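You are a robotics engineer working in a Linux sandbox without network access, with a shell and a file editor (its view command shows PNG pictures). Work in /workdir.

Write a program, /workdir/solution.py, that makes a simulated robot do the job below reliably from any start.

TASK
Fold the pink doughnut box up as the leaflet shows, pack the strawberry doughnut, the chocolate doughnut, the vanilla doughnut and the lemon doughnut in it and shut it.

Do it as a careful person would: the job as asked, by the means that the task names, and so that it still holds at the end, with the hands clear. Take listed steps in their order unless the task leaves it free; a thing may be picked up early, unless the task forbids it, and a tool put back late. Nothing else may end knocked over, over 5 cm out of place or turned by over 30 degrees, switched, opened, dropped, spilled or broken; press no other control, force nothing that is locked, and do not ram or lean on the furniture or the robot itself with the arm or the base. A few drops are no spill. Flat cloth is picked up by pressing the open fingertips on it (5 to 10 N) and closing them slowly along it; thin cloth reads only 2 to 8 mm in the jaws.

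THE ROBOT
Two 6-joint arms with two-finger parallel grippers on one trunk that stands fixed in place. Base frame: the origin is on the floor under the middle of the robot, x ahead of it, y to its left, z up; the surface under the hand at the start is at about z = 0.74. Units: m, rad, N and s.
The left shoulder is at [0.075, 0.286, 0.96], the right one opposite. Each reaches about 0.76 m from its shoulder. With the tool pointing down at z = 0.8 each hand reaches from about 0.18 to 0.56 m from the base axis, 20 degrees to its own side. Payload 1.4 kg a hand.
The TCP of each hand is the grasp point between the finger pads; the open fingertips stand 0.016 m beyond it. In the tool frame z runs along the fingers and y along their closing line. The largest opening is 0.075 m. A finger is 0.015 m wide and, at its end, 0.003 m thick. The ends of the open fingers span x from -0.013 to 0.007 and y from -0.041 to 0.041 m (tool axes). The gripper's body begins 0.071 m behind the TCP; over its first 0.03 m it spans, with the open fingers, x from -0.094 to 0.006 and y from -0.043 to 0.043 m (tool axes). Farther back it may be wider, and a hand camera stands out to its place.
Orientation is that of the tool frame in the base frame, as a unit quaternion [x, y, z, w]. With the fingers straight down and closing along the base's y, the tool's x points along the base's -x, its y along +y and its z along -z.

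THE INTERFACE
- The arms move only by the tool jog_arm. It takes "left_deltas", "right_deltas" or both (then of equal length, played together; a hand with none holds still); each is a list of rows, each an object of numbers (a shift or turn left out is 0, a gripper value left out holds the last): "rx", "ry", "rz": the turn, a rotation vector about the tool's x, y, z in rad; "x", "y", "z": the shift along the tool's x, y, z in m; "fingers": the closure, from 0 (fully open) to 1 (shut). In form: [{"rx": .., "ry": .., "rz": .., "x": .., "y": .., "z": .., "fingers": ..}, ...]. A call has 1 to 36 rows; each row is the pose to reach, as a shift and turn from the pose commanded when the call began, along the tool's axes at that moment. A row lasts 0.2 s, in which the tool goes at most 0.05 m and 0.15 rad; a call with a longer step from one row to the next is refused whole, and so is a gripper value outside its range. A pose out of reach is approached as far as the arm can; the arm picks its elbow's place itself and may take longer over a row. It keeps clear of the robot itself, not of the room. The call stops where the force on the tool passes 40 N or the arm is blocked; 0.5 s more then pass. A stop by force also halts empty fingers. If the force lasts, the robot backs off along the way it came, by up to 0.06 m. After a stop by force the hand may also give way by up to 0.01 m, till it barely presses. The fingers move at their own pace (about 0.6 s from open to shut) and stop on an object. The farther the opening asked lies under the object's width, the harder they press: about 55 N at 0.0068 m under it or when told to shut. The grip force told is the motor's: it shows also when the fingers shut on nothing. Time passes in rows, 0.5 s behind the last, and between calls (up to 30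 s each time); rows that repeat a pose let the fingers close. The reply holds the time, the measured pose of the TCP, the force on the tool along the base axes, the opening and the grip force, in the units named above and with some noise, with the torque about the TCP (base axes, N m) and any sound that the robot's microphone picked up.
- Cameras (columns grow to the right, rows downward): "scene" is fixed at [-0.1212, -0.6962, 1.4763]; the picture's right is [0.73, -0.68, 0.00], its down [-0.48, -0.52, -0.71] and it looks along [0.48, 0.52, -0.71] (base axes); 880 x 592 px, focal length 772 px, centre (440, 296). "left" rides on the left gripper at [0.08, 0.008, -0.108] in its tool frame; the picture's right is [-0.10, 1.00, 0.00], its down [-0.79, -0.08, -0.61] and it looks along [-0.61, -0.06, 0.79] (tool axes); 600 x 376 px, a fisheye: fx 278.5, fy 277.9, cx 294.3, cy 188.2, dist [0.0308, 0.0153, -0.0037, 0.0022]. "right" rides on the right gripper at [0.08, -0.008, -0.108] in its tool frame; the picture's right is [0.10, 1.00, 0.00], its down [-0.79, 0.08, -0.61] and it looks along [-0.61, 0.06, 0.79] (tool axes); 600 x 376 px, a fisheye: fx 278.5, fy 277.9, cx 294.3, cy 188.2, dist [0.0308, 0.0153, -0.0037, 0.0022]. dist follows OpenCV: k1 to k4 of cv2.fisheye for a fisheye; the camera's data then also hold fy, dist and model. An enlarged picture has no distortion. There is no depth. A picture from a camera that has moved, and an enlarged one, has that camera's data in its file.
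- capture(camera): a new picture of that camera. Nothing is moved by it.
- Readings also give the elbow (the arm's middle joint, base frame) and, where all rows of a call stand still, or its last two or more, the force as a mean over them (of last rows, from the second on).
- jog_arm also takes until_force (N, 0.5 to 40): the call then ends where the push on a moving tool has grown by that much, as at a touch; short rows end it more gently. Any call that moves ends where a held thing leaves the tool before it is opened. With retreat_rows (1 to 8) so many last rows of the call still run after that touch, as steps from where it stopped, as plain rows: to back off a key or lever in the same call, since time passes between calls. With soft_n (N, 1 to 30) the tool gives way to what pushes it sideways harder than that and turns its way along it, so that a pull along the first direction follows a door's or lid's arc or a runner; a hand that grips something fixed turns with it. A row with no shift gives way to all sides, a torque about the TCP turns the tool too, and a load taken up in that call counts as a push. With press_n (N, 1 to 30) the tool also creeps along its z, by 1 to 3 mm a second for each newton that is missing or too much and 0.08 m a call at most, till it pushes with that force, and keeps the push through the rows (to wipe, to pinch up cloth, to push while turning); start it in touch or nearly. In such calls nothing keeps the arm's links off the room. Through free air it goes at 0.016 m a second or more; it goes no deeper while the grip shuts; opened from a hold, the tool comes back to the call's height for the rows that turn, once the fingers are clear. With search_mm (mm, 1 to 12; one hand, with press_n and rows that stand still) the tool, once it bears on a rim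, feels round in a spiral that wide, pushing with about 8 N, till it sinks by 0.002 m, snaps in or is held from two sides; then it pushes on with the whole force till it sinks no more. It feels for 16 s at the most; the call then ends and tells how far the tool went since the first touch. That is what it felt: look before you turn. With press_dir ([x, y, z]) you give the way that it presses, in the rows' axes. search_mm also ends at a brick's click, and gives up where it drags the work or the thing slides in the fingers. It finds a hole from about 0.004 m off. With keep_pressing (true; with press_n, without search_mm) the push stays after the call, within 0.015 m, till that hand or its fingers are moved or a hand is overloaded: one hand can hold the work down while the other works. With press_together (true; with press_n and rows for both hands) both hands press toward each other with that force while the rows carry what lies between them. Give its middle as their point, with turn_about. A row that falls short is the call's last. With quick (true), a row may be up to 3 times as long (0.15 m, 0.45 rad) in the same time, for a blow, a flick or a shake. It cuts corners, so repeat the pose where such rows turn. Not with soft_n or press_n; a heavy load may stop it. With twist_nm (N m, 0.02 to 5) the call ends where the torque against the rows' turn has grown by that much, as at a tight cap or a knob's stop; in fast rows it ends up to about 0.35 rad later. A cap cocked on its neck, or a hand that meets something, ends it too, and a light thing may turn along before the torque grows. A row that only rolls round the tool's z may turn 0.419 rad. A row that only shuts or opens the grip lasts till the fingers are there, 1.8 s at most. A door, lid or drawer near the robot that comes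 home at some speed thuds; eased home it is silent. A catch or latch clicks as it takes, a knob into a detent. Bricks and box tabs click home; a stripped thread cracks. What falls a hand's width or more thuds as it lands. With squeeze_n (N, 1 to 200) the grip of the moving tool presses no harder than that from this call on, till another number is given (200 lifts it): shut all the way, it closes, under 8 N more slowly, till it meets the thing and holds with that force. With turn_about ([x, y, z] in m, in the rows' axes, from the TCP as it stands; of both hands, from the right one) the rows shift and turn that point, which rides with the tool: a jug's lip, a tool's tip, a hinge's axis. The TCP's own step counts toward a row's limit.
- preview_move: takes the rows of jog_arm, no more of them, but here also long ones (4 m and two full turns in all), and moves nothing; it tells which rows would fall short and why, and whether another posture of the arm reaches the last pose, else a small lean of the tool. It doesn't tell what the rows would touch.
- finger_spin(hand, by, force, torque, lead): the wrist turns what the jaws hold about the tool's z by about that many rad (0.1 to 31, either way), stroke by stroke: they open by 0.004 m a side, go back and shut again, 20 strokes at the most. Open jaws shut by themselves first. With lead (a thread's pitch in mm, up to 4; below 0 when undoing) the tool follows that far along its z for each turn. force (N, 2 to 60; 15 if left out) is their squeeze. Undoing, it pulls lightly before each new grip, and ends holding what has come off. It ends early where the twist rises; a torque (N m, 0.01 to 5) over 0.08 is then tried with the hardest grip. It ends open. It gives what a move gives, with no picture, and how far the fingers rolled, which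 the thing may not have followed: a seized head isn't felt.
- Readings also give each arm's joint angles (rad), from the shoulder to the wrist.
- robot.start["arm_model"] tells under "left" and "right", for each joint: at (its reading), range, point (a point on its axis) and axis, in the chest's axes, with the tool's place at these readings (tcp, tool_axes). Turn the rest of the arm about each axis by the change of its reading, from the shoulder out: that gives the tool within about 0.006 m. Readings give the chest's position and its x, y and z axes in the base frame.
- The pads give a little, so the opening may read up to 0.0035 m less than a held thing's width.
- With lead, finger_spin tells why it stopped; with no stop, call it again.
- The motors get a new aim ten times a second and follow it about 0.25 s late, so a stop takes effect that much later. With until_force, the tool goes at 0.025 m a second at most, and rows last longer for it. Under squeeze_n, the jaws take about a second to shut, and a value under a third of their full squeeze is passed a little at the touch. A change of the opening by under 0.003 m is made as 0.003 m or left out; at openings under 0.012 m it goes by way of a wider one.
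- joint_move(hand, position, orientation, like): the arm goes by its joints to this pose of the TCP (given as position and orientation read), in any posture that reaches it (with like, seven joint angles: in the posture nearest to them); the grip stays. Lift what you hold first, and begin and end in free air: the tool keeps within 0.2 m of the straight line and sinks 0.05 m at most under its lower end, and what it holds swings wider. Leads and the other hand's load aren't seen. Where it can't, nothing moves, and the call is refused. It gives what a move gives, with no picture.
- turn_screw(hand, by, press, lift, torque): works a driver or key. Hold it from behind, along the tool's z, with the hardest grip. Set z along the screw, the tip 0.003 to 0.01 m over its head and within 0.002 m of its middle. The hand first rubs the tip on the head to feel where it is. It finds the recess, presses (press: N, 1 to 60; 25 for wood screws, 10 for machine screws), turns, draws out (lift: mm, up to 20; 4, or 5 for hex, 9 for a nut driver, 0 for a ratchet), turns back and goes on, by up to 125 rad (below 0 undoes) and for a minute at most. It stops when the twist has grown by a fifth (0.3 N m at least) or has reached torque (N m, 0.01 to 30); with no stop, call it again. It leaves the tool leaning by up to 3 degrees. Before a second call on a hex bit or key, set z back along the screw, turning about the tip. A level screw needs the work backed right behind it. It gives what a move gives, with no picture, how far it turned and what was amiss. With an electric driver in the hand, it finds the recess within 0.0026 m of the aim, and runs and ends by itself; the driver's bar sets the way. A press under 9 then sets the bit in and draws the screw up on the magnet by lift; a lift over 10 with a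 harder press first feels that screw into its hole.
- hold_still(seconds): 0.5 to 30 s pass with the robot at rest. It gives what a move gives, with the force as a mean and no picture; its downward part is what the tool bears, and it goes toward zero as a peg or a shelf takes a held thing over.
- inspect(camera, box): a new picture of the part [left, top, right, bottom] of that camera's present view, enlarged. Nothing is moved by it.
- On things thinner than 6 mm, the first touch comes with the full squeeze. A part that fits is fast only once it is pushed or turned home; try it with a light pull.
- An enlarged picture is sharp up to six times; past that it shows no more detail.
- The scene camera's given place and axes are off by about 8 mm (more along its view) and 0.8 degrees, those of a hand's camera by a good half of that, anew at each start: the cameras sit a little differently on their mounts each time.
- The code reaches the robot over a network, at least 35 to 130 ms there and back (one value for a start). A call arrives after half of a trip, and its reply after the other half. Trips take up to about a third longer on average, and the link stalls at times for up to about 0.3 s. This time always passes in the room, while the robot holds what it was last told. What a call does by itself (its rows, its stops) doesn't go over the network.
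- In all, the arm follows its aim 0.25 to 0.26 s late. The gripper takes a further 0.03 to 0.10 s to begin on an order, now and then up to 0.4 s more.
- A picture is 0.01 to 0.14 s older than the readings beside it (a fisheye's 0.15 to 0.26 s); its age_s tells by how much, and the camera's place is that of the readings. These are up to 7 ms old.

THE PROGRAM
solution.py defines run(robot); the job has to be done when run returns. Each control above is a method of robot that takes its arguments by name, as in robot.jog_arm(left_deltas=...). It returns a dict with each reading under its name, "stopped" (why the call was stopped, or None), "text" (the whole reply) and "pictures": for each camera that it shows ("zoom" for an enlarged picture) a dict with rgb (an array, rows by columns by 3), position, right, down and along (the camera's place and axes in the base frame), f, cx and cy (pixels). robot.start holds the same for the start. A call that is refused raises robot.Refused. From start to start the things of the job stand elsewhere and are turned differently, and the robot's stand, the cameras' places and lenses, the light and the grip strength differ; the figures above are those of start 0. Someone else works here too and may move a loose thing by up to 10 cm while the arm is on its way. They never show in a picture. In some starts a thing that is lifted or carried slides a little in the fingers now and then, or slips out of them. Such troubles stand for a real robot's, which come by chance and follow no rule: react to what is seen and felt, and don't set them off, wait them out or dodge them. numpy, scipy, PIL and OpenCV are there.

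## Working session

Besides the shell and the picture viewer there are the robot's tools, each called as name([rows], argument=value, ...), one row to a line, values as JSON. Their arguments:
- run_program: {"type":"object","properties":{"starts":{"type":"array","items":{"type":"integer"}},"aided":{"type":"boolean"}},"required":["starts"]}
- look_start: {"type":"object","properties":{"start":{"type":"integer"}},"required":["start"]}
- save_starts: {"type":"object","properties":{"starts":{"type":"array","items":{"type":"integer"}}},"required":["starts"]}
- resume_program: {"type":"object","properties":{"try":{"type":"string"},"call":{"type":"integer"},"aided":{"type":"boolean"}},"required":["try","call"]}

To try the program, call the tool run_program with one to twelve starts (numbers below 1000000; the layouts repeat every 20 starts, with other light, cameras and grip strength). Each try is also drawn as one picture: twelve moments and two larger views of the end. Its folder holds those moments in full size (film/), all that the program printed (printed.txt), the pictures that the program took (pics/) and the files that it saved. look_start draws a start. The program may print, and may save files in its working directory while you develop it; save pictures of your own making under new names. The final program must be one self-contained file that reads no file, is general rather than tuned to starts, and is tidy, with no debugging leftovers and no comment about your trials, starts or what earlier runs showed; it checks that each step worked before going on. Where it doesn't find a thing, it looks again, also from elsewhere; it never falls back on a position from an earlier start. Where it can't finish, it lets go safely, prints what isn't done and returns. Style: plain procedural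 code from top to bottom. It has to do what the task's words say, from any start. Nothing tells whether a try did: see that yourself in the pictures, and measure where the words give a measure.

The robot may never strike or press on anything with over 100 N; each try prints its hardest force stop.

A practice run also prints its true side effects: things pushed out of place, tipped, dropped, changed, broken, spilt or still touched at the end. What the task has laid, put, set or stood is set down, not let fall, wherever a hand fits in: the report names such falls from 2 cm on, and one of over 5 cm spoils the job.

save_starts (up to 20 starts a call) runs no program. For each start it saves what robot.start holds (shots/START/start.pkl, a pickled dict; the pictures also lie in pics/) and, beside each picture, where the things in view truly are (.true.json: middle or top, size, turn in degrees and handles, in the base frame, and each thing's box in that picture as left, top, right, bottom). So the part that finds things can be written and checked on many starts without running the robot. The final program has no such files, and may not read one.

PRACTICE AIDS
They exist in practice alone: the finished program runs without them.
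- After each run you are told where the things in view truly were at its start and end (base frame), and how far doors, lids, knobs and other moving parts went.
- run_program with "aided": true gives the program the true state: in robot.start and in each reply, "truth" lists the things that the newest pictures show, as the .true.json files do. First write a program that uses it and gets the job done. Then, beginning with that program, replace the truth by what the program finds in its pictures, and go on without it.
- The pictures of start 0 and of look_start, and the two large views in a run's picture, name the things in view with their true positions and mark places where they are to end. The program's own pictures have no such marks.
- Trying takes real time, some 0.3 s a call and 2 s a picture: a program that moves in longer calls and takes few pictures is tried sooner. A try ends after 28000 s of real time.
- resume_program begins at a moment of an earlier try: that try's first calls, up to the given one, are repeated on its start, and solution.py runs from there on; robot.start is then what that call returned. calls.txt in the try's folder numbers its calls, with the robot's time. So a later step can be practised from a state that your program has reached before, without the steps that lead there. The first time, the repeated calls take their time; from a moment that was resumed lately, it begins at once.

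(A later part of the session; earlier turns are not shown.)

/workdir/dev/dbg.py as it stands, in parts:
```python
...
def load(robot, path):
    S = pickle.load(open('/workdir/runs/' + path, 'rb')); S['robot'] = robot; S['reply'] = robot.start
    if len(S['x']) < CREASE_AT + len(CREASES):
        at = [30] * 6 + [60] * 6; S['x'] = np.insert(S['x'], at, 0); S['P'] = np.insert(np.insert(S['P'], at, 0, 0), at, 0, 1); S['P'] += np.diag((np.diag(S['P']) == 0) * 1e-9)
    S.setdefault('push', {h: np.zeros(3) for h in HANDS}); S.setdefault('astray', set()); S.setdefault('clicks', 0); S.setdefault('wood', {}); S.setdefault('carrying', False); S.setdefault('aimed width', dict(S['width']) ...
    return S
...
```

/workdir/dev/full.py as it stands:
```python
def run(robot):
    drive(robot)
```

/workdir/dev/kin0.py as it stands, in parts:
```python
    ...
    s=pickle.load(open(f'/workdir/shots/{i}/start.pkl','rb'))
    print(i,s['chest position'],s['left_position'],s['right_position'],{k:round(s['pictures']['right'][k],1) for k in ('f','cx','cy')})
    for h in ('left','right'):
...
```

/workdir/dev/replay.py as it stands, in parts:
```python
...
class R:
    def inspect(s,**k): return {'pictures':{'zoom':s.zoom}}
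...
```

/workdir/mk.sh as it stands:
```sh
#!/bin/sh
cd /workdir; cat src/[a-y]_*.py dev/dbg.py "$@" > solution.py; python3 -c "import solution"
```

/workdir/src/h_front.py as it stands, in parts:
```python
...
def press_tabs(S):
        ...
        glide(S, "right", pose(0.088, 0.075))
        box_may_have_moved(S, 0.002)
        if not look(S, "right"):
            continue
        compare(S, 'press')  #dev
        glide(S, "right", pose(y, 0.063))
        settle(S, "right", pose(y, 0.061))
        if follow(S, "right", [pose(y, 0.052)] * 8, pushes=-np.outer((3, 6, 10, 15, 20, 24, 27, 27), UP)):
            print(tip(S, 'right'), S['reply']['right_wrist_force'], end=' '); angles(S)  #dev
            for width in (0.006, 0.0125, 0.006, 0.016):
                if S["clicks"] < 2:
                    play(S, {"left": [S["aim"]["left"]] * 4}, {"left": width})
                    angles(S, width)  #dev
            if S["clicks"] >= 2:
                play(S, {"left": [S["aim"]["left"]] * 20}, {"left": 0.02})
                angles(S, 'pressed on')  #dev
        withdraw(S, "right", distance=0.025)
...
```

View /tmp/m.png

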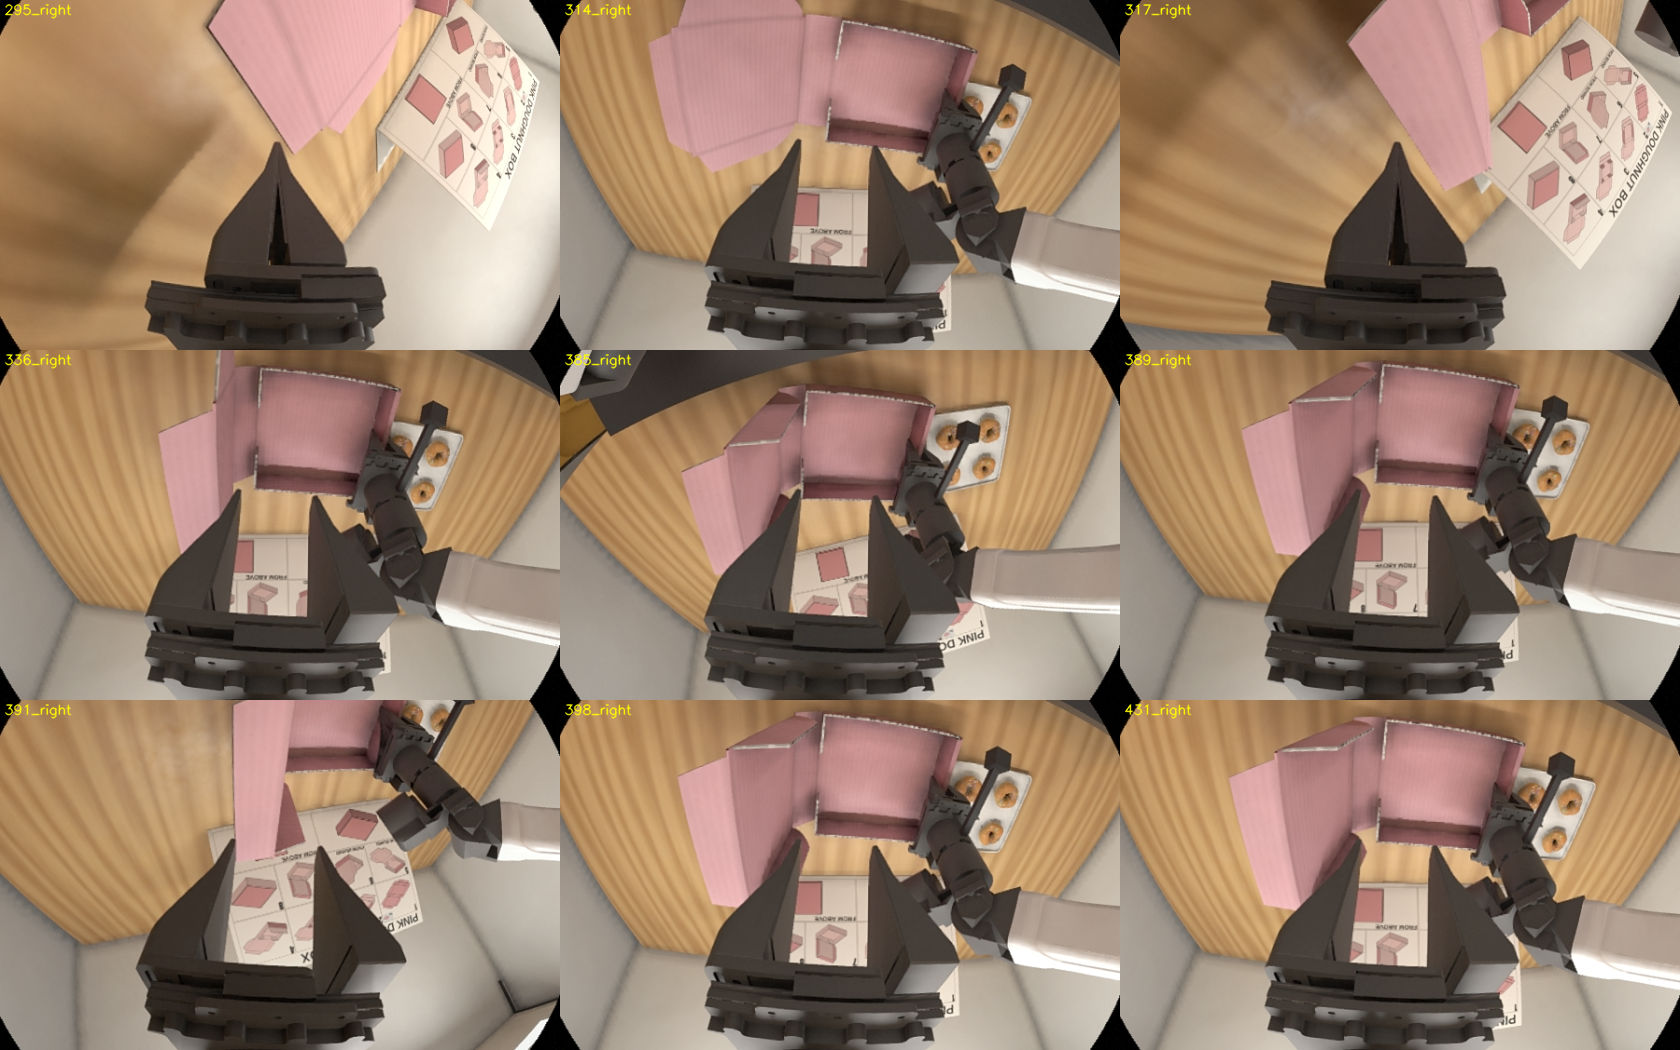

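```bash
cd /workdir && cat src/j_pack.py src/d_sweets.py; sed -n 60,164p src/c_model.py
```

```text
# ---------------------------------------------------------------- packing the doughnuts

GENTLE_SQUEEZE, CARRY_HEIGHT = 3.3, 0.07
PLACES = np.array([(0.039, -0.043, 0), (-0.039, -0.043, 0), (0.039, 0.031, 0), (-0.039, 0.031, 0)])


def doughnut_grip(middle, bearing, lean):
    """Jaws on either side of a doughnut; the hand's top leans toward its camera, which stands at this bearing."""
    way = np.array([np.cos(np.radians(bearing)), np.sin(np.radians(bearing)), 0.0])
    height = TABLE + DOUGHNUT_MIDDLE - 0.001 + 0.008 * np.sin(np.radians(lean))
    return tool_pose(np.r_[middle, height], leaning(lean, way), way, (-0.005, 0, 0.008))


def hand_outline(width):
    """Points on the outer edges of the fingers and on the underside of the camera, in the tool frame."""
    depths = np.arange(0, 0.088, 0.004)
    thickness = np.interp(depths, (0, 0.028, 0.064, 0.087), (0.002, 0.007, 0.022, 0.028))
    fingers = [(x, side * (width / 2 + share * t), TIP - depth) for depth, t in zip(depths, thickness)
               for x, share in ((0.005, 1.0), (-0.01 - 0.97 * depth, 0.4)) for side in (-1, 1)]
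    return np.array(fingers + list(product(np.arange(0.066, 0.1, 0.008), np.arange(-0.024, 0.025, 0.008), (-0.095,))))


def gap_around(S, T, width, others):
    """How far a hand at this frame keeps from the box's walls and lid and from these doughnuts."""
    points = apply(T, hand_outline(width))
    gaps = [np.max([np.linalg.norm(points[:, :2] - middle, axis=1) - DOUGHNUT_RADIUS,
                    points[:, 2] - TABLE - 0.027], axis=0).min() for middle in others]
    for name, F in panel_frames(crease_angles(S)).items():
        if name != "floor":
            flat = apply(inverse(box_frame(S) @ F), points)
            normals, limits = sides_of(PANELS[name]["outline"])
            beyond = np.maximum((flat[:, :2] @ normals.T - limits).max(axis=1), 0)
            gaps.append(np.hypot(beyond, flat[:, 2] - CARD / 2).min() - CARD / 2)
    return min(gaps)


def best_bearing(S, hand, middle, lean, width, others):
    """The bearing at which this hand has most room at a doughnut: its worth, and the bearing."""
    home = np.degrees(np.arctan2(*(ARM_BASE[hand][:2] - middle)[::-1]))
    best = (-np.inf, 0.0)
    for off in range(-90, 91, 15):
        T = doughnut_grip(middle, home + off, lean)
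        if at_ease(S, hand, T) and at_ease(S, hand, raised(T, CARRY_HEIGHT)):
            failures = sum(np.all(np.abs(untwist(inverse(F) @ T)) < np.repeat((0.02, 0.15), 3)) for F in S["missed"])
            best = max(best, (min(gap_around(S, T, width, others), 0.012) - 2e-5 * abs(off) - 0.008 * failures, home + off))
    return best


def plan_carry(S, middle, place, others):
    """How to bring a doughnut to a place: the plan's worth, the hand, its lean, and its bearings at both ends."""
    plans = []
    for hand, lean in product(HANDS, (0, 10, 20, 26, 32)):
        (a, taking), (b, setting) = (best_bearing(S, hand, point, lean, width, others)
                                     for point, width in ((middle, 0.07), (apply(box_frame(S), place)[:2], 0.062)))
        plans.append((min(a, b) + 0.1 * (a + b) - 1e-4 * lean - 0.008 * (hand != S["packer"]), hand, lean, taking, setting))
    return max(plans)


def holds_doughnut(S, hand):
    return 0.038 < S["width"][hand] < 0.062


def take_doughnut(S, hand, middle, bearing, lean):
    """Look at a doughnut from close by, and close the jaws on it gently; tells whether they hold it."""
    for _ in range(3):
        if not travel(S, hand, raised(doughnut_grip(middle, bearing, lean), 0.06), OPEN, CARRY_HEIGHT):
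            return False
        seen = see_doughnuts(S, hand, take(S, hand))
        before, middle = middle, min(seen, key=lambda point: np.linalg.norm(point - middle), default=None)
        if middle is None or np.linalg.norm(middle - before) > 0.03:
            return False
        if np.linalg.norm(middle - before) < 0.012:
            break
    T = doughnut_grip(middle, bearing, lean)
    glide(S, hand, raised(T, 0.034), 0.07)
    settle(S, hand, raised(T, 0.034), 0.002, 2)
    if not (glide(S, hand, T, speed=0.05) and play(S, {hand: [S["aim"][hand]] * 9}, {hand: 0.0}, squeeze_n=GENTLE_SQUEEZE)):
        return False
    sweets(S, 'gripped', hand, middle)  #dev
    return holds_doughnut(S, hand)


def set_doughnut(S, hand, place, bearing, lean):
    """Carry the held doughnut to a place of the box and lower it to the floor; tells whether it was held so far."""
    def grip():
        return doughnut_grip(apply(box_frame(S), place)[:2], bearing, lean)

    T = true_tool(S, hand)
    if not (follow(S, hand, between(T, raised(T, CARRY_HEIGHT), 4), rest=0) and holds_doughnut(S, hand)
            and glide(S, hand, raised(grip(), CARRY_HEIGHT), speed=0.15) and holds_doughnut(S, hand)):
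        return False
    box_may_have_moved(S, 0.003)
    if not look(S, hand):
        return False
    compare(S, 'over box')  #dev
    done = glide(S, hand, raised(grip(), CARRY_HEIGHT), rest=0) and glide(S, hand, shifted(grip(), -0.001 * UP), speed=0.05)
    sweets(S, 'down', hand, grip()[:2, 3])  #dev
    return done and holds_doughnut(S, hand)


def carry_doughnut(S, middle, place, hand, lean, taking, setting):
    """Bring a doughnut to its place, or else put it back; tells whether it was set down there."""
    done = False
    if take_doughnut(S, hand, middle, taking, lean):
        S["carrying"], home = True, true_tool(S, hand)
        done = set_doughnut(S, hand, place, setting, lean)
        if not done and holds_doughnut(S, hand):
            S["missed"].append(doughnut_grip(apply(box_frame(S), place)[:2], setting, lean))
            travel(S, hand, home, height=CARRY_HEIGHT)
        S["carrying"] = False
    else:
        S["missed"].append(doughnut_grip(middle, taking, lean))
    width = min(max(S["width"][hand], 0.05) + 0.011, OPEN)
    play(S, {hand: [S["aim"][hand]] * 4}, {hand: width})
    T = true_tool(S, hand)
    follow(S, hand, between(T, raised(T, CARRY_HEIGHT), 5), width, squeeze_n=200)
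    sweets(S, 'left', hand, T[:2, 3])  #dev
    return done


def pack_with(S, hand):
    """Make this the hand that works over the tray and the box, the other one keeping aside."""
    if hand != S["packer"]:
        park(S, S["packer"], lid_top(S))
        S["packer"] = hand
        look_down(S, hand, apply(box_frame(S), (0, 0.06, 0)), lid_top(S))


def doughnuts_near(S, point):
    """The doughnuts that show from above a point of the table."""
    for hand in sorted(HANDS, key=lambda hand: hand != S["packer"]):
        if view_pose(S, hand, point) is not None:
            pack_with(S, hand)
            picture = look_down(S, hand, point, 0.1)
            if picture:
                return see_doughnuts(S, hand, picture), picture
    return [], None


def in_box(S, middle):
    return np.abs(apply(inverse(box_frame(S)), np.r_[middle, TABLE])[:2]).max() < 0.085


def survey(S):
    """The doughnuts in the box and those outside it; where some are missing, it looks farther afield."""
    inside = []
    for _ in range(2):
        before = box_frame(S)[:3, 3]
        picture = doughnuts_near(S, apply(box_frame(S), (0, 0.02, 0)))[1]
        box_may_have_moved(S, 0.003)
        if picture and look(S, S["packer"], picture=picture):
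            inside = [middle for middle in see_doughnuts(S, S["packer"], picture) if in_box(S, middle)]
            if np.linalg.norm(box_frame(S)[:3, 3] - before) < 0.03:
                break
    tray, outside = S["tray"].mean(axis=0), []
    gap = (tray + apply(box_frame(S), (0, 0.1, 0))[:2]) / 2
    for point in (tray, gap, tray + (0, 0.12), tray + (0.08, 0), tray - (0.1, 0), gap + (0.08, -0.08), gap - (0.1, 0.08)):
        if len(inside) + len(outside) >= len(PLACES):
            break
        outside += [middle for middle in doughnuts_near(S, point)[0] if np.linalg.norm(middle - point) < 0.16
                    and not in_box(S, middle) and all(np.linalg.norm(middle - other) > 0.035 for other in outside)]
    print('survey', np.round(1000 * np.array(inside)).tolist(), np.round(1000 * np.array(outside)).tolist())  #dev
    return inside, outside[:len(PLACES) - len(inside)]


def pack_doughnuts(S):
    """Set the doughnuts in their places, the back row first; one that slipped is taken up and set down anew."""
    S["packer"], S["missed"], filled = "right", [], []
    pack_with(S, "left")
    for _ in range(14):
        inside, outside = survey(S)
        spots = apply(box_frame(S), PLACES)[:, :2]
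        filled = [k for k in filled if any(np.linalg.norm(middle - spots[k]) < 0.02 for middle in inside)]
        if len(filled) == len(PLACES):
            return park(S, S["packer"], 0.1)
        strays = [middle for middle in inside if all(np.linalg.norm(middle - spots[k]) >= 0.02 for k in filled)]
        plans = []
        for middle in strays or outside:
            others = [other for other in inside + outside if other is not middle]
            free = [k for k, spot in enumerate(spots) if all(np.linalg.norm(other - spot) > 0.058 for other in others)]
            plans += [(plan_carry(S, middle, PLACES[k], others), k, middle) for k in free[:1]]
        if plans:
            (worth, hand, *grip), k, middle = max(plans, key=lambda plan: plan[0])
            print('plan', k, middle * 1000, '%.4f' % worth, hand, np.round(grip))  #dev
            if worth > -0.02:
                pack_with(S, hand)
                filled += [k] * carry_doughnut(S, middle, PLACES[k], hand, *grip)
    return False


# ---------------------------------------------------------------- seeing the tray and the doughnuts

GRID_STEP = 0.002
GRID = np.stack(np.meshgrid(np.arange(0.06, 0.72, GRID_STEP), np.arange(-0.56, 0.56, GRID_STEP), indexing="ij"), axis=-1)
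TRAY_HALF, DOUGHNUT_RADIUS, DOUGHNUT_MIDDLE = 0.09, 0.026, 0.0145


def top_view(S, camera, picture, height):
    """The picture laid on a level grid this high over the table: its colours, and where they can be trusted."""
    V = camera_model(S, camera, picture)(S["x"])
    points = np.dstack([GRID, np.full(GRID.shape[:2], TABLE + height)])
    pixels = project(picture, apply(inverse(V), points))
    rgb = cv2.GaussianBlur(picture["rgb"].astype(np.float32), (0, 0), 0.7)
    dark = np.uint8(rgb.max(axis=2) < 0.5 * np.percentile(rgb.max(axis=2), 70)) & (np.ptp(rgb, axis=2) < 25)
    labels = cv2.connectedComponents(dark)[1]
    robot = (labels > 0) & (np.bincount(labels.ravel())[labels] > 1500)
    clear = cv2.erode(np.float32(~robot), np.ones((5, 5)), borderValue=0)
    steep = np.linalg.norm(points[..., :2] - V[:2, 3], axis=2) < 1.6 * (V[2, 3] - TABLE)
    return np.dstack([sample(rgb[..., k], pixels) for k in range(3)]), (sample(clear, pixels) > 0.99) & steep


def warmth(rgb):
    """How far a colour lies from grey toward orange."""
    return (rgb[..., 0] - rgb[..., 2]) / (rgb[..., 0] + 20)


def offsets(reach):
    """The grid's x and y within this reach of a middle cell."""
    steps = GRID_STEP * np.arange(-int(reach / GRID_STEP), int(reach / GRID_STEP) + 1)
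    return np.meshgrid(steps, steps, indexing="ij")


def mean_over(image, clear, shape):
    """For each cell the image's mean over the clear part of a shape laid there, and the share that is clear."""
    total, share = (cv2.filter2D(np.float32(layer), -1, np.float32(shape / shape.sum()), borderType=cv2.BORDER_CONSTANT)
                    for layer in (image * clear, clear))
    return total / np.maximum(share, 0.01), share


def see_tray(S, camera, picture):
    """The corners of the grey tray, or None."""
    rgb, clear = top_view(S, camera, picture, 0.006)
    x, y = offsets(1.7 * TRAY_HALF)
    best = (0.2, None)
    for yaw in np.radians(np.arange(-45, 45, 5)):
        out = np.maximum(np.abs(x * np.cos(yaw) + y * np.sin(yaw)), np.abs(y * np.cos(yaw) - x * np.sin(yaw))) - TRAY_HALF
        (rim, a), (table, b) = (mean_over(warmth(rgb), clear, np.abs(out - band) < 0.006) for band in (-0.007, 0.007))
        score = (table - rim) * (np.minimum(a, b) > 0.55)
        if score.max() > best[0]:
            corners = TRAY_HALF * np.array([(1, 1, 0), (1, -1, 0), (-1, -1, 0), (-1, 1, 0)])
            best = score.max(), apply(on_table(*GRID.reshape(-1, 2)[score.argmax()], yaw), corners)[:, :2]
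    return best[1]


def see_doughnuts(S, camera, picture):
    """The middles of the orange rings that have a dark hole, the plainest first."""
    rgb, clear = top_view(S, camera, picture, DOUGHNUT_MIDDLE)
    orange, bright = warmth(rgb), cv2.GaussianBlur(rgb[..., 0], (0, 0), 0.8)
    wood = S["wood"].setdefault(camera, np.median(orange[clear & (orange > 0.33)]))
    radius = np.hypot(*offsets(0.04))
    ring, around = (radius > 0.012) & (radius < 0.026), (radius > 0.028) & (radius < 0.038)
    (dough, a), (ground, b) = (mean_over(np.clip(orange - wood, -0.12, 0.14), clear, shape) for shape in (ring, around))
    darkest = cv2.erode(np.where(clear, bright, 255), np.uint8(np.hypot(*offsets(0.008)) < 0.009))
    hole = 1 - darkest / (mean_over(bright, clear, ring)[0] + 1)
    score = (dough - ground) * (dough > 0.01) * (hole > 0.2) * (a > 0.65) * (b > 0.5)
    middles = []
    S["dbg2"] = (rgb, clear, dough, score.copy(), hole)  #dev
    while score.max() > 0.04:
        cell = np.unravel_index(score.argmax(), score.shape)
        distance = np.linalg.norm(GRID - GRID[cell], axis=2)
        weight = np.maximum(score - 0.85 * score[cell], 0) * (distance < 0.015)
        middles.append(np.tensordot(weight, GRID, 2) / weight.sum())
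        score[distance < 0.04] = 0
    return middles
    for hand in HANDS:
        q = joints_read(reply, hand)
        T, points, axes = arm_chain(hand, q)
        J = np.c_[np.cross(axes, T[:3, 3] - points) / 0.0002, axes / 0.0015].T
        miss = np.r_[(reply[hand + "_position"] - T[:3, 3]) / 0.0002,
                     untwist(tool_read(reply, hand) @ inverse(T))[3:] / 0.0015]
        S["q"][hand] = q + np.linalg.solve(J.T @ J + np.eye(6) / 0.0015 ** 2, J.T @ miss)
        S["width"][hand] = reply[hand + "_grip_width"]


def push_torques(hand, q, push):
    """The torques about the joints of a push: a force at the fingertips' middle, and maybe a torque."""
    T, points, axes = arm_chain(hand, q)
    torque = push[3:] if len(push) > 3 else 0.0
    return np.sum(axes * (np.cross(tip_of(T) - points, push[:3]) + torque), axis=1)


def weight_torques(hand, q):
    T, points, axes = arm_chain(hand, q)
    centres = np.array([(points[1] + points[2]) / 2, (points[2] + points[3]) / 2, 0.3 * points[3] + 0.7 * points[4],
                        apply(T, (-0.044, 0, -0.16)), apply(T, (-0.04, 0, -0.085))])
    weights = 9.81 * np.array([1.2, 1.0, 0.45, 0.4, 0.55])
    arms = np.einsum("jk,jlk->jl", axes, np.cross(centres[None] - points[:, None], -UP))
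    return np.sum(arms * weights * (np.arange(2, 7)[None] > np.arange(6)[:, None]), axis=1)


def joint_errors(errors, load, lead):
    """How far the links lie from the motors' readings, under this load and with the aim leading by so much."""
    return (errors[:6] + errors[12:18] * load + errors[18:24] * np.tanh(load / 0.05)
            + errors[24:30] * np.tanh(lead / 0.005))


def arm_errors(S, hand):
    return S["x"][ARM_AT[hand]]


def seat_frame(hand, errors):
    """How far the whole arm sits from where the readings have it."""
    return frame(p=ARM_BASE[hand]) @ twist(errors[30:]) @ frame(p=-ARM_BASE[hand])


def readings_for(S, hand, T):
    """The joint readings at a true frame of the tool, and the room left to the nearest limit."""
    errors = arm_errors(S, hand)
    return backward(hand, inverse(seat_frame(hand, errors)) @ T, errors[:6])


def links_for(S, hand, T):
    """The links' angles that come nearest to a true frame of the tool."""
    errors = arm_errors(S, hand)
    return joints_for(hand, inverse(seat_frame(hand, errors)) @ T, errors[:6])


def load_and_lead(S, hand):
    """The torques on the joints, and how far the aims lead beyond what the hand's push takes."""
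    q = S["q"][hand]
    torques = push_torques(hand, q, S["push"][hand])
    return weight_torques(hand, q) - torques, S["aim"][hand] - q - torques / STIFFNESS


def true_joints(S, hand):
    return S["q"][hand] + joint_errors(arm_errors(S, hand), *load_and_lead(S, hand))


def true_tool(S, hand):
    return seat_frame(hand, arm_errors(S, hand)) @ forward(hand, true_joints(S, hand))


def box_frame(S):
    return on_table(*S["x"][BOX_AT:BOX_AT + 3])


def crease_angles(S):
    return dict(zip(CREASES, S["x"][CREASE_AT:]))


def expect(S, index, value, doubt):
    """Replace what is known of one number by a guess."""
    S["x"][index] = value
    S["P"][index, :] = S["P"][:, index] = 0.0
    S["P"][index, index] = doubt ** 2


def expect_crease(S, name, degrees, doubt):
    expect(S, CREASE_AT + CREASES.index(name), np.radians(degrees), np.radians(doubt))


def box_may_have_moved(S, shift):
    for k, doubt in enumerate((shift, shift, 6 * shift)):
        S["P"][BOX_AT + k, BOX_AT + k] += doubt ** 2


def crease_frame(S, name, degrees=0.0):
    """The frame of a panel when folded so far: origin on its crease, x out along it, z off its inner face."""
    panel = PANELS[name]
    flat = frame(np.column_stack([panel["way"], -panel["axis"], UP]), panel["point"])
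    return box_frame(S) @ panel_frames(crease_angles(S))[panel["parent"]] @ flat @ folded(degrees)


def folded(degrees):
    return frame(turn((0, -1, 0), np.radians(degrees)))


def degrees_of(S, name):
    return np.degrees(crease_angles(S)[name])
```

```bash
cd /workdir && ./mk.sh dev/full.py && cat > a.py <<'E'
import pickle, glob, re, numpy as np
from solution import *
np.set_printoptions(precision=1,suppress=True)
for f in sorted(glob.glob('runs/0[5-8]*/printed.txt')):
    t=open(f).read()
    for m in re.finditer(r'^(\d+) tipped (\[.*?\]) \[.*?\] (\d+).*\n(\d+) under (\[.*?\]).*\n(.*)',t,re.M):
        out=[f[5:17],m[2],m[3],m[5],m[6]]
        try:
            L=pickle.load(open(f.replace('printed.txt','log.pkl'),'rb'))
            E=[e for e in L if int(m[1])+0.4<e['reply']['time']<int(m[4])+2]
            out+=[(e['reply']['right_position'][2],e['reply']['right_wrist_force']) for e in E[:3]]
        except Exception as e: pass
        print(*out)
E
python a.py
```

```text
050_start2/p [89.7, '?', 21.2, 80.6] 0 [89.7, 28.7, 27.6, '?'] [   1.5 -148.5    5.4] (0.8741, [2.5, -4.2, -0.8]) (0.7617, [2.0, -2.8, -2.1]) (0.7602, [1.8, -3.4, -2.1])
060_start0/p [89.6, '?', -1.1, 0.0] 6 [89.6, -2.0, 55.9, '?'] [   2.2 -150.6    3.7] (0.7604, [-0.1, 0.5, 1.7]) (0.7587, [0.5, -4.0, -1.1]) (0.7577, [-0.2, -7.2, -1.9])
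060_start0/p [89.6, '?', 25.1, -68.1] 2 [89.6, 14.9, 42.3, '?'] [   4.2 -151.6    5.8] (0.9342, [-2.2, 2.1, -1.5]) (0.7606, [1.6, -3.7, -0.8]) (0.7608, [2.0, -7.4, -0.8])
061_start0/p [89.7, '?', -1.1, 0.0] 7 [89.7, 5.7, 70.4, '?'] [   0.  -147.5    5.7] (0.76, [0.3, 0.2, 0.9]) (0.7591, [0.9, -1.8, -0.9]) (0.7572, [1.3, -3.6, -0.5])
062_start0/p [89.7, '?', 25.0, 80.0] 0 [90.0, 22.0, 45.4, 80.2] [  -8.6 -180.5   85.8] (0.8737, [0.0, 0.5, 1.1]) (0.8744, [2.4, -4.0, -0.3]) (0.8439, [0.0, -0.9, -1.6])
070_start8/p [89.6, '?', -1.1, 0.0] 7 [89.6, 5.6, 69.9, '?'] [   1.9 -147.6    5.8] (0.7562, [-1.7, 2.7, 1.1]) (0.7582, [1.7, -3.6, -1.4]) (0.7563, [2.6, -3.5, -1.7])
071_start8/p [89.6, '?', -1.1, 0.0] 7 [89.6, 5.7, 69.1, '?'] [   2.8 -148.2    6.8] (0.7568, [-2.6, 3.8, 1.5]) (0.7591, [1.0, -2.5, -1.3]) (0.7566, [1.7, -3.2, -1.3])
071_start8/p [89.6, '?', 23.8, 79.2] 0 [89.7, 32.6, 49.0, '?'] [   2.6 -147.5    6.3] (0.8485, [2.0, -4.3, -0.9]) (0.759, [1.4, -1.0, -1.8]) (0.7559, [1.4, -3.4, -2.8])
072_start13/ [89.6, '?', -1.1, 0.0] 7 [89.6, 6.1, 69.0, '?'] [   2.4 -147.6    5.6] (0.7563, [-0.5, 0.7, 0.5]) (0.7597, [1.7, -2.8, -0.7]) (0.7588, [1.4, -3.2, -1.0])
072_start13/ [89.9, '?', 24.0, 78.9] 0 [90.0, 34.0, 47.9, '?'] [   1.6 -147.     5.7] (0.8569, [0.1, -1.1, 1.1]) (0.7603, [1.8, -1.0, -1.1]) (0.758, [2.0, -2.2, -2.0])
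072_start17/ [89.6, '?', -1.1, 0.0] 7 [89.6, 5.5, 68.5, '?'] [   2.1 -148.1    5.8] (0.7566, [-2.0, 3.9, 2.3]) (0.7603, [2.2, -2.4, -1.2]) (0.7596, [2.4, -2.9, -1.2])
072_start17/ [89.7, '?', 24.3, 78.3] 0 [89.7, 33.5, 49.0, '?'] [   2.4 -146.5    7.2] (0.8491, [2.4, -4.5, -0.8]) (0.7622, [1.1, -2.1, -0.1]) (0.7593, [2.2, -2.5, -0.9])
072_start19/ [89.7, '?', -1.1, 0.2] 7 [89.7, 5.9, 69.6, '?'] [  -2.7 -145.9    4.7] (0.7474, [-2.0, 5.5, 1.2]) (0.7512, [0.0, -4.9, -1.8]) (0.7511, [0.9, -4.1, -1.0])
072_start19/ [89.7, '?', 19.7, 78.7] 8 [89.7, 28.9, 39.8, '?'] [   0.8 -148.2    7.7] (0.8196, [2.3, -4.8, -2.4]) (0.755, [1.4, -2.1, -0.7]) (0.7518, [1.8, -2.2, -1.2])
076_start115 [89.6, '?', -1.1, 0.0] 7 [89.6, 5.4, 68.8, '?'] [   2.2 -148.6    6.9] (0.7591, [0.8, -0.4, 2.0]) (0.7615, [0.9, -2.9, -0.6]) (0.7581, [1.9, -5.1, -1.7])
076_start115 [90.0, '?', 25.5, 72.9] 0 [90.0, 35.9, 45.2, '?'] [  -0.2 -146.2    5.5] (0.8967, [3.0, -3.8, 0.5]) (0.7603, [2.3, -1.4, -1.8]) (0.7598, [1.7, -2.4, -2.0])
076_start9/p [89.5, '?', -1.1, 0.0] 7 [89.5, 5.6, 69.2, '?'] [   2.9 -147.9    6.3] (0.7555, [-3.4, 2.4, 2.0]) (0.7566, [1.6, -1.7, -1.0]) (0.7553, [1.7, -2.9, -0.6])
076_start9/p [89.6, '?', 22.3, 79.1] 7 [89.6, 28.7, 44.4, '?'] [   1.8 -145.5    6.1] (0.8252, [0.6, -1.9, 0.0]) (0.7564, [1.6, -1.5, -0.2]) (0.7536, [1.5, -1.4, -2.6])
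080_start110 [89.6, '?', -1.2, 0.0] 7 [89.6, 6.2, 68.9, '?'] [   1.5 -147.9    6.4] (0.7524, [0.0, 0.3, 0.6]) (0.7581, [1.2, -2.5, -0.1]) (0.7565, [2.3, -2.5, -1.9])
080_start110 [90.0, '?', 23.2, 79.5] 0 [90.0, 34.8, 46.7, '?'] [   2.  -147.2    5.3] (0.8627, [1.0, -3.1, -0.3]) (0.7577, [1.7, -2.2, -1.2]) (0.7568, [1.6, -2.0, -1.5])
```

```bash
cd /workdir && cat > solution.py <<'E'
def run(robot):
    print(robot.start["text"])
    r = robot.capture(camera="scene")
    for t in r.get("truth", []):
        if "box" in t["name"]: print(t["name"], t["centre"], t.get("tilt"), t.get("now"))
    robot.inspect(camera="scene", box=[330, 230, 780, 530])
    robot.capture(camera="left")
    robot.capture(camera="right")
E
```

```text
(no output)
```

resume_program(try="082_start105", call=256, aided=true)

```text
start 105: the program crashed; ended at 494 s after 1 calls; force stops 1, the hardest at 40 N; side effects: doughnut box is still touched; doughnut box front is still touched; doughnut box inner is still touched; picture: runs/083_start105/film.png
truly, at the start (base frame, m): pink doughnut box middle [0.382, -0.197, 0.741], turned 158.0 degrees; strawberry doughnut middle [0.313, 0.171, 0.755], turned -163.0 degrees; pink doughnut box inside top [0.382, -0.199, 0.743], turned 158.0 degrees; chocolate doughnut middle [0.339, 0.089, 0.755], turned -93.0 degrees; vanilla doughnut middle [0.395, 0.196, 0.754], turned -22.0 degrees; lemon doughnut middle [0.42, 0.115, 0.755], turned 47.0 degrees; pink doughnut box right side middle [0.275, -0.153, 0.741], turned to 0.0 degrees (shut 90.0, open 0.0); pink doughnut box right front ear middle [0.322, -0.04, 0.741], turned to -0.0 degrees (shut 90.0, open 0.0); pink doughnut box front wall middle [0.428, -0.085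, 0.741], turned to -0.0 degrees (shut 90.0, open 0.0); doughnut tray middle [0.367, 0.143, 0.745], turned -73.0 degrees; pink doughnut box wall top middle [0.438, -0.06, 0.741], turned to 0.0 degrees (shut 90.0, open 0.0); pink doughnut box inner wall middle [0.449, -0.035, 0.741], turned to 0.0 degrees (shut 90.0, open 0.0); pink doughnut box right back ear middle [0.23, -0.264, 0.741], turned to 0.0 degrees (shut 90.0, open 0.0); pink doughnut box back wall middle [0.336, -0.309, 0.741], turned to 0.0 degrees (shut 90.0, open 0.0); pink doughnut box left side middle [0.489, -0.241, 0.741], turned to 0.0 degrees (shut 90.0, open 0.0); pink doughnut box left front ear middle [0.536, -0.127, 0.741], turned to -0.0 degrees (shut 90.0, open 0.0)
truly, at the end (base frame, m): pink doughnut box middle [0.336, -0.108, 0.755], turned -178.0 degrees; strawberry doughnut middle [0.313, 0.171, 0.755], turned -163.0 degrees; pink doughnut box inside top [0.336, -0.109, 0.756], turned -178.0 degrees; chocolate doughnut middle [0.339, 0.089, 0.755], turned -93.0 degrees; vanilla doughnut middle [0.395, 0.196, 0.754], turned -22.0 degrees; lemon doughnut middle [0.42, 0.115, 0.755], turned 47.0 degrees; pink doughnut box front wall middle [0.333, -0.009, 0.765], turned to 89.5 degrees (shut 90.0, open 0.0); pink doughnut box inner wall middle [0.334, -0.015, 0.767], turned to 95.2 degrees (shut 90.0, open 0.0); pink doughnut box wall top middle [0.333, -0.009, 0.79], turned to 85.4 degrees (shut 90.0, open 0.0); pink doughnut box lid flap middle [0.346, -0.453, 0.789], turned to 0.0 degrees (shut 90.0, open 0.0); pink doughnut box right front ear middle [0.271, -0.014, 0.766], turned to 89.6 degrees (shut 90.0, open 0.0); pink doughnut box left front ear middle [0.396, -0.01, 0.766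], turned to 89.6 degrees (shut 90.0, open 0.0); pink doughnut box right side middle [0.244, -0.107, 0.779], turned to 89.1 degrees (shut 90.0, open 0.0); pink doughnut box left side middle [0.428, -0.102, 0.779], turned to 89.1 degrees (shut 90.0, open 0.0); pink doughnut box lid middle [0.343, -0.343, 0.78], turned to -1.1 degrees (shut 90.0, open 0.0); doughnut tray middle [0.367, 0.143, 0.745], turned -73.0 degrees
truly, parts that move: pink doughnut box right side turns from 90 (shut) to 0 (open) degrees: 0 at the start, 0 to 136.3 on the way, 89.1 at the end; pink doughnut box right front ear turns from 90 (shut) to 0 (open) degrees: -0 at the start, -2.6 to 153.4 on the way, 89.6 at the end; pink doughnut box front wall turns from 90 (shut) to 0 (open) degrees: -0 at the start, -1.1 to 91.6 on the way, 89.5 at the end; pink doughnut box wall top turns from 90 (shut) to 0 (open) degrees: 0 at the start, -0.2 to 86.1 on the way, 85.4 at the end; pink doughnut box inner wall turns from 90 (shut) to 0 (open) degrees: 0 at the start, 0 to 123.7 on the way, 95.2 at the end; pink doughnut box right back ear turns from 90 (shut) to 0 (open) degrees: 0 at the start, -2.8 to 153.5 on the way, 89.4 at the end; pink doughnut box back wall turns from 90 (shut) to 0 (open) degrees: 0 at the start, -1.8 to 0.2 on the way, -0.1 at the end; pink doughnut box left side turns from 90 (shut) to 0 (open) degrees: 0 at the start, 0 to 142.1 on the way, 89.1 at the end
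time: 494.0
left_position: [0.3213, -0.0287, 0.7633]
left_orientation: [-0.007, 0.994, -0.101, 0.03]
left_wrist_force: [-0.2, 1.4, 2.5]
left_torque: [0.14, -0.27, 0.1]
left_grip_width: 0.0086
left_gripper_force: 37.3
left_joint angles: [0.785, 0.756, 0.0, 1.696, 0.503, 1.473, 0.81]
left_elbow: [0.2021, 0.158, 1.1521]
right_position: [0.3369, -0.4836, 0.7576]
right_orientation: [0.287, 0.874, 0.375, 0.114]
right_wrist_force: [0.1, 2.4, 1.0]
right_torque: [0.04, -0.06, 0.0]
right_grip_width: 0.0
right_gripper_force: 0.2
right_joint angles: [-0.902, 0.929, 0.0, 1.649, 0.852, 0.806, -0.384]
right_elbow: [0.204, -0.4821, 1.1179]
right joints allow a turn about the tool's z of: [2.443, -1.571]
chest position: [-0.0003, 0.0001, 0.96]
chest axes: [[1.0, 0.0, 0.0001], [0.0, 1.0, 0.0], [-0.0001, 0.0, 1.0]]
stops so far: 1, the hardest at 40 N
stopped in row 4 (right hand): the force on the tool passed its limit at 40 N (the readings are from after the stop); the commanded pose is now the measured one
pink doughnut box [0.336, -0.108, 0.755] 8 None
Traceback (most recent call last):
  File "solution.py", line 5, in run
    if "box" in t["name"]: print(t["name"], t["centre"], t.get("tilt"), t.get("now"))
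                                            ~^^^^^^^^^^
KeyError: 'centre'
```

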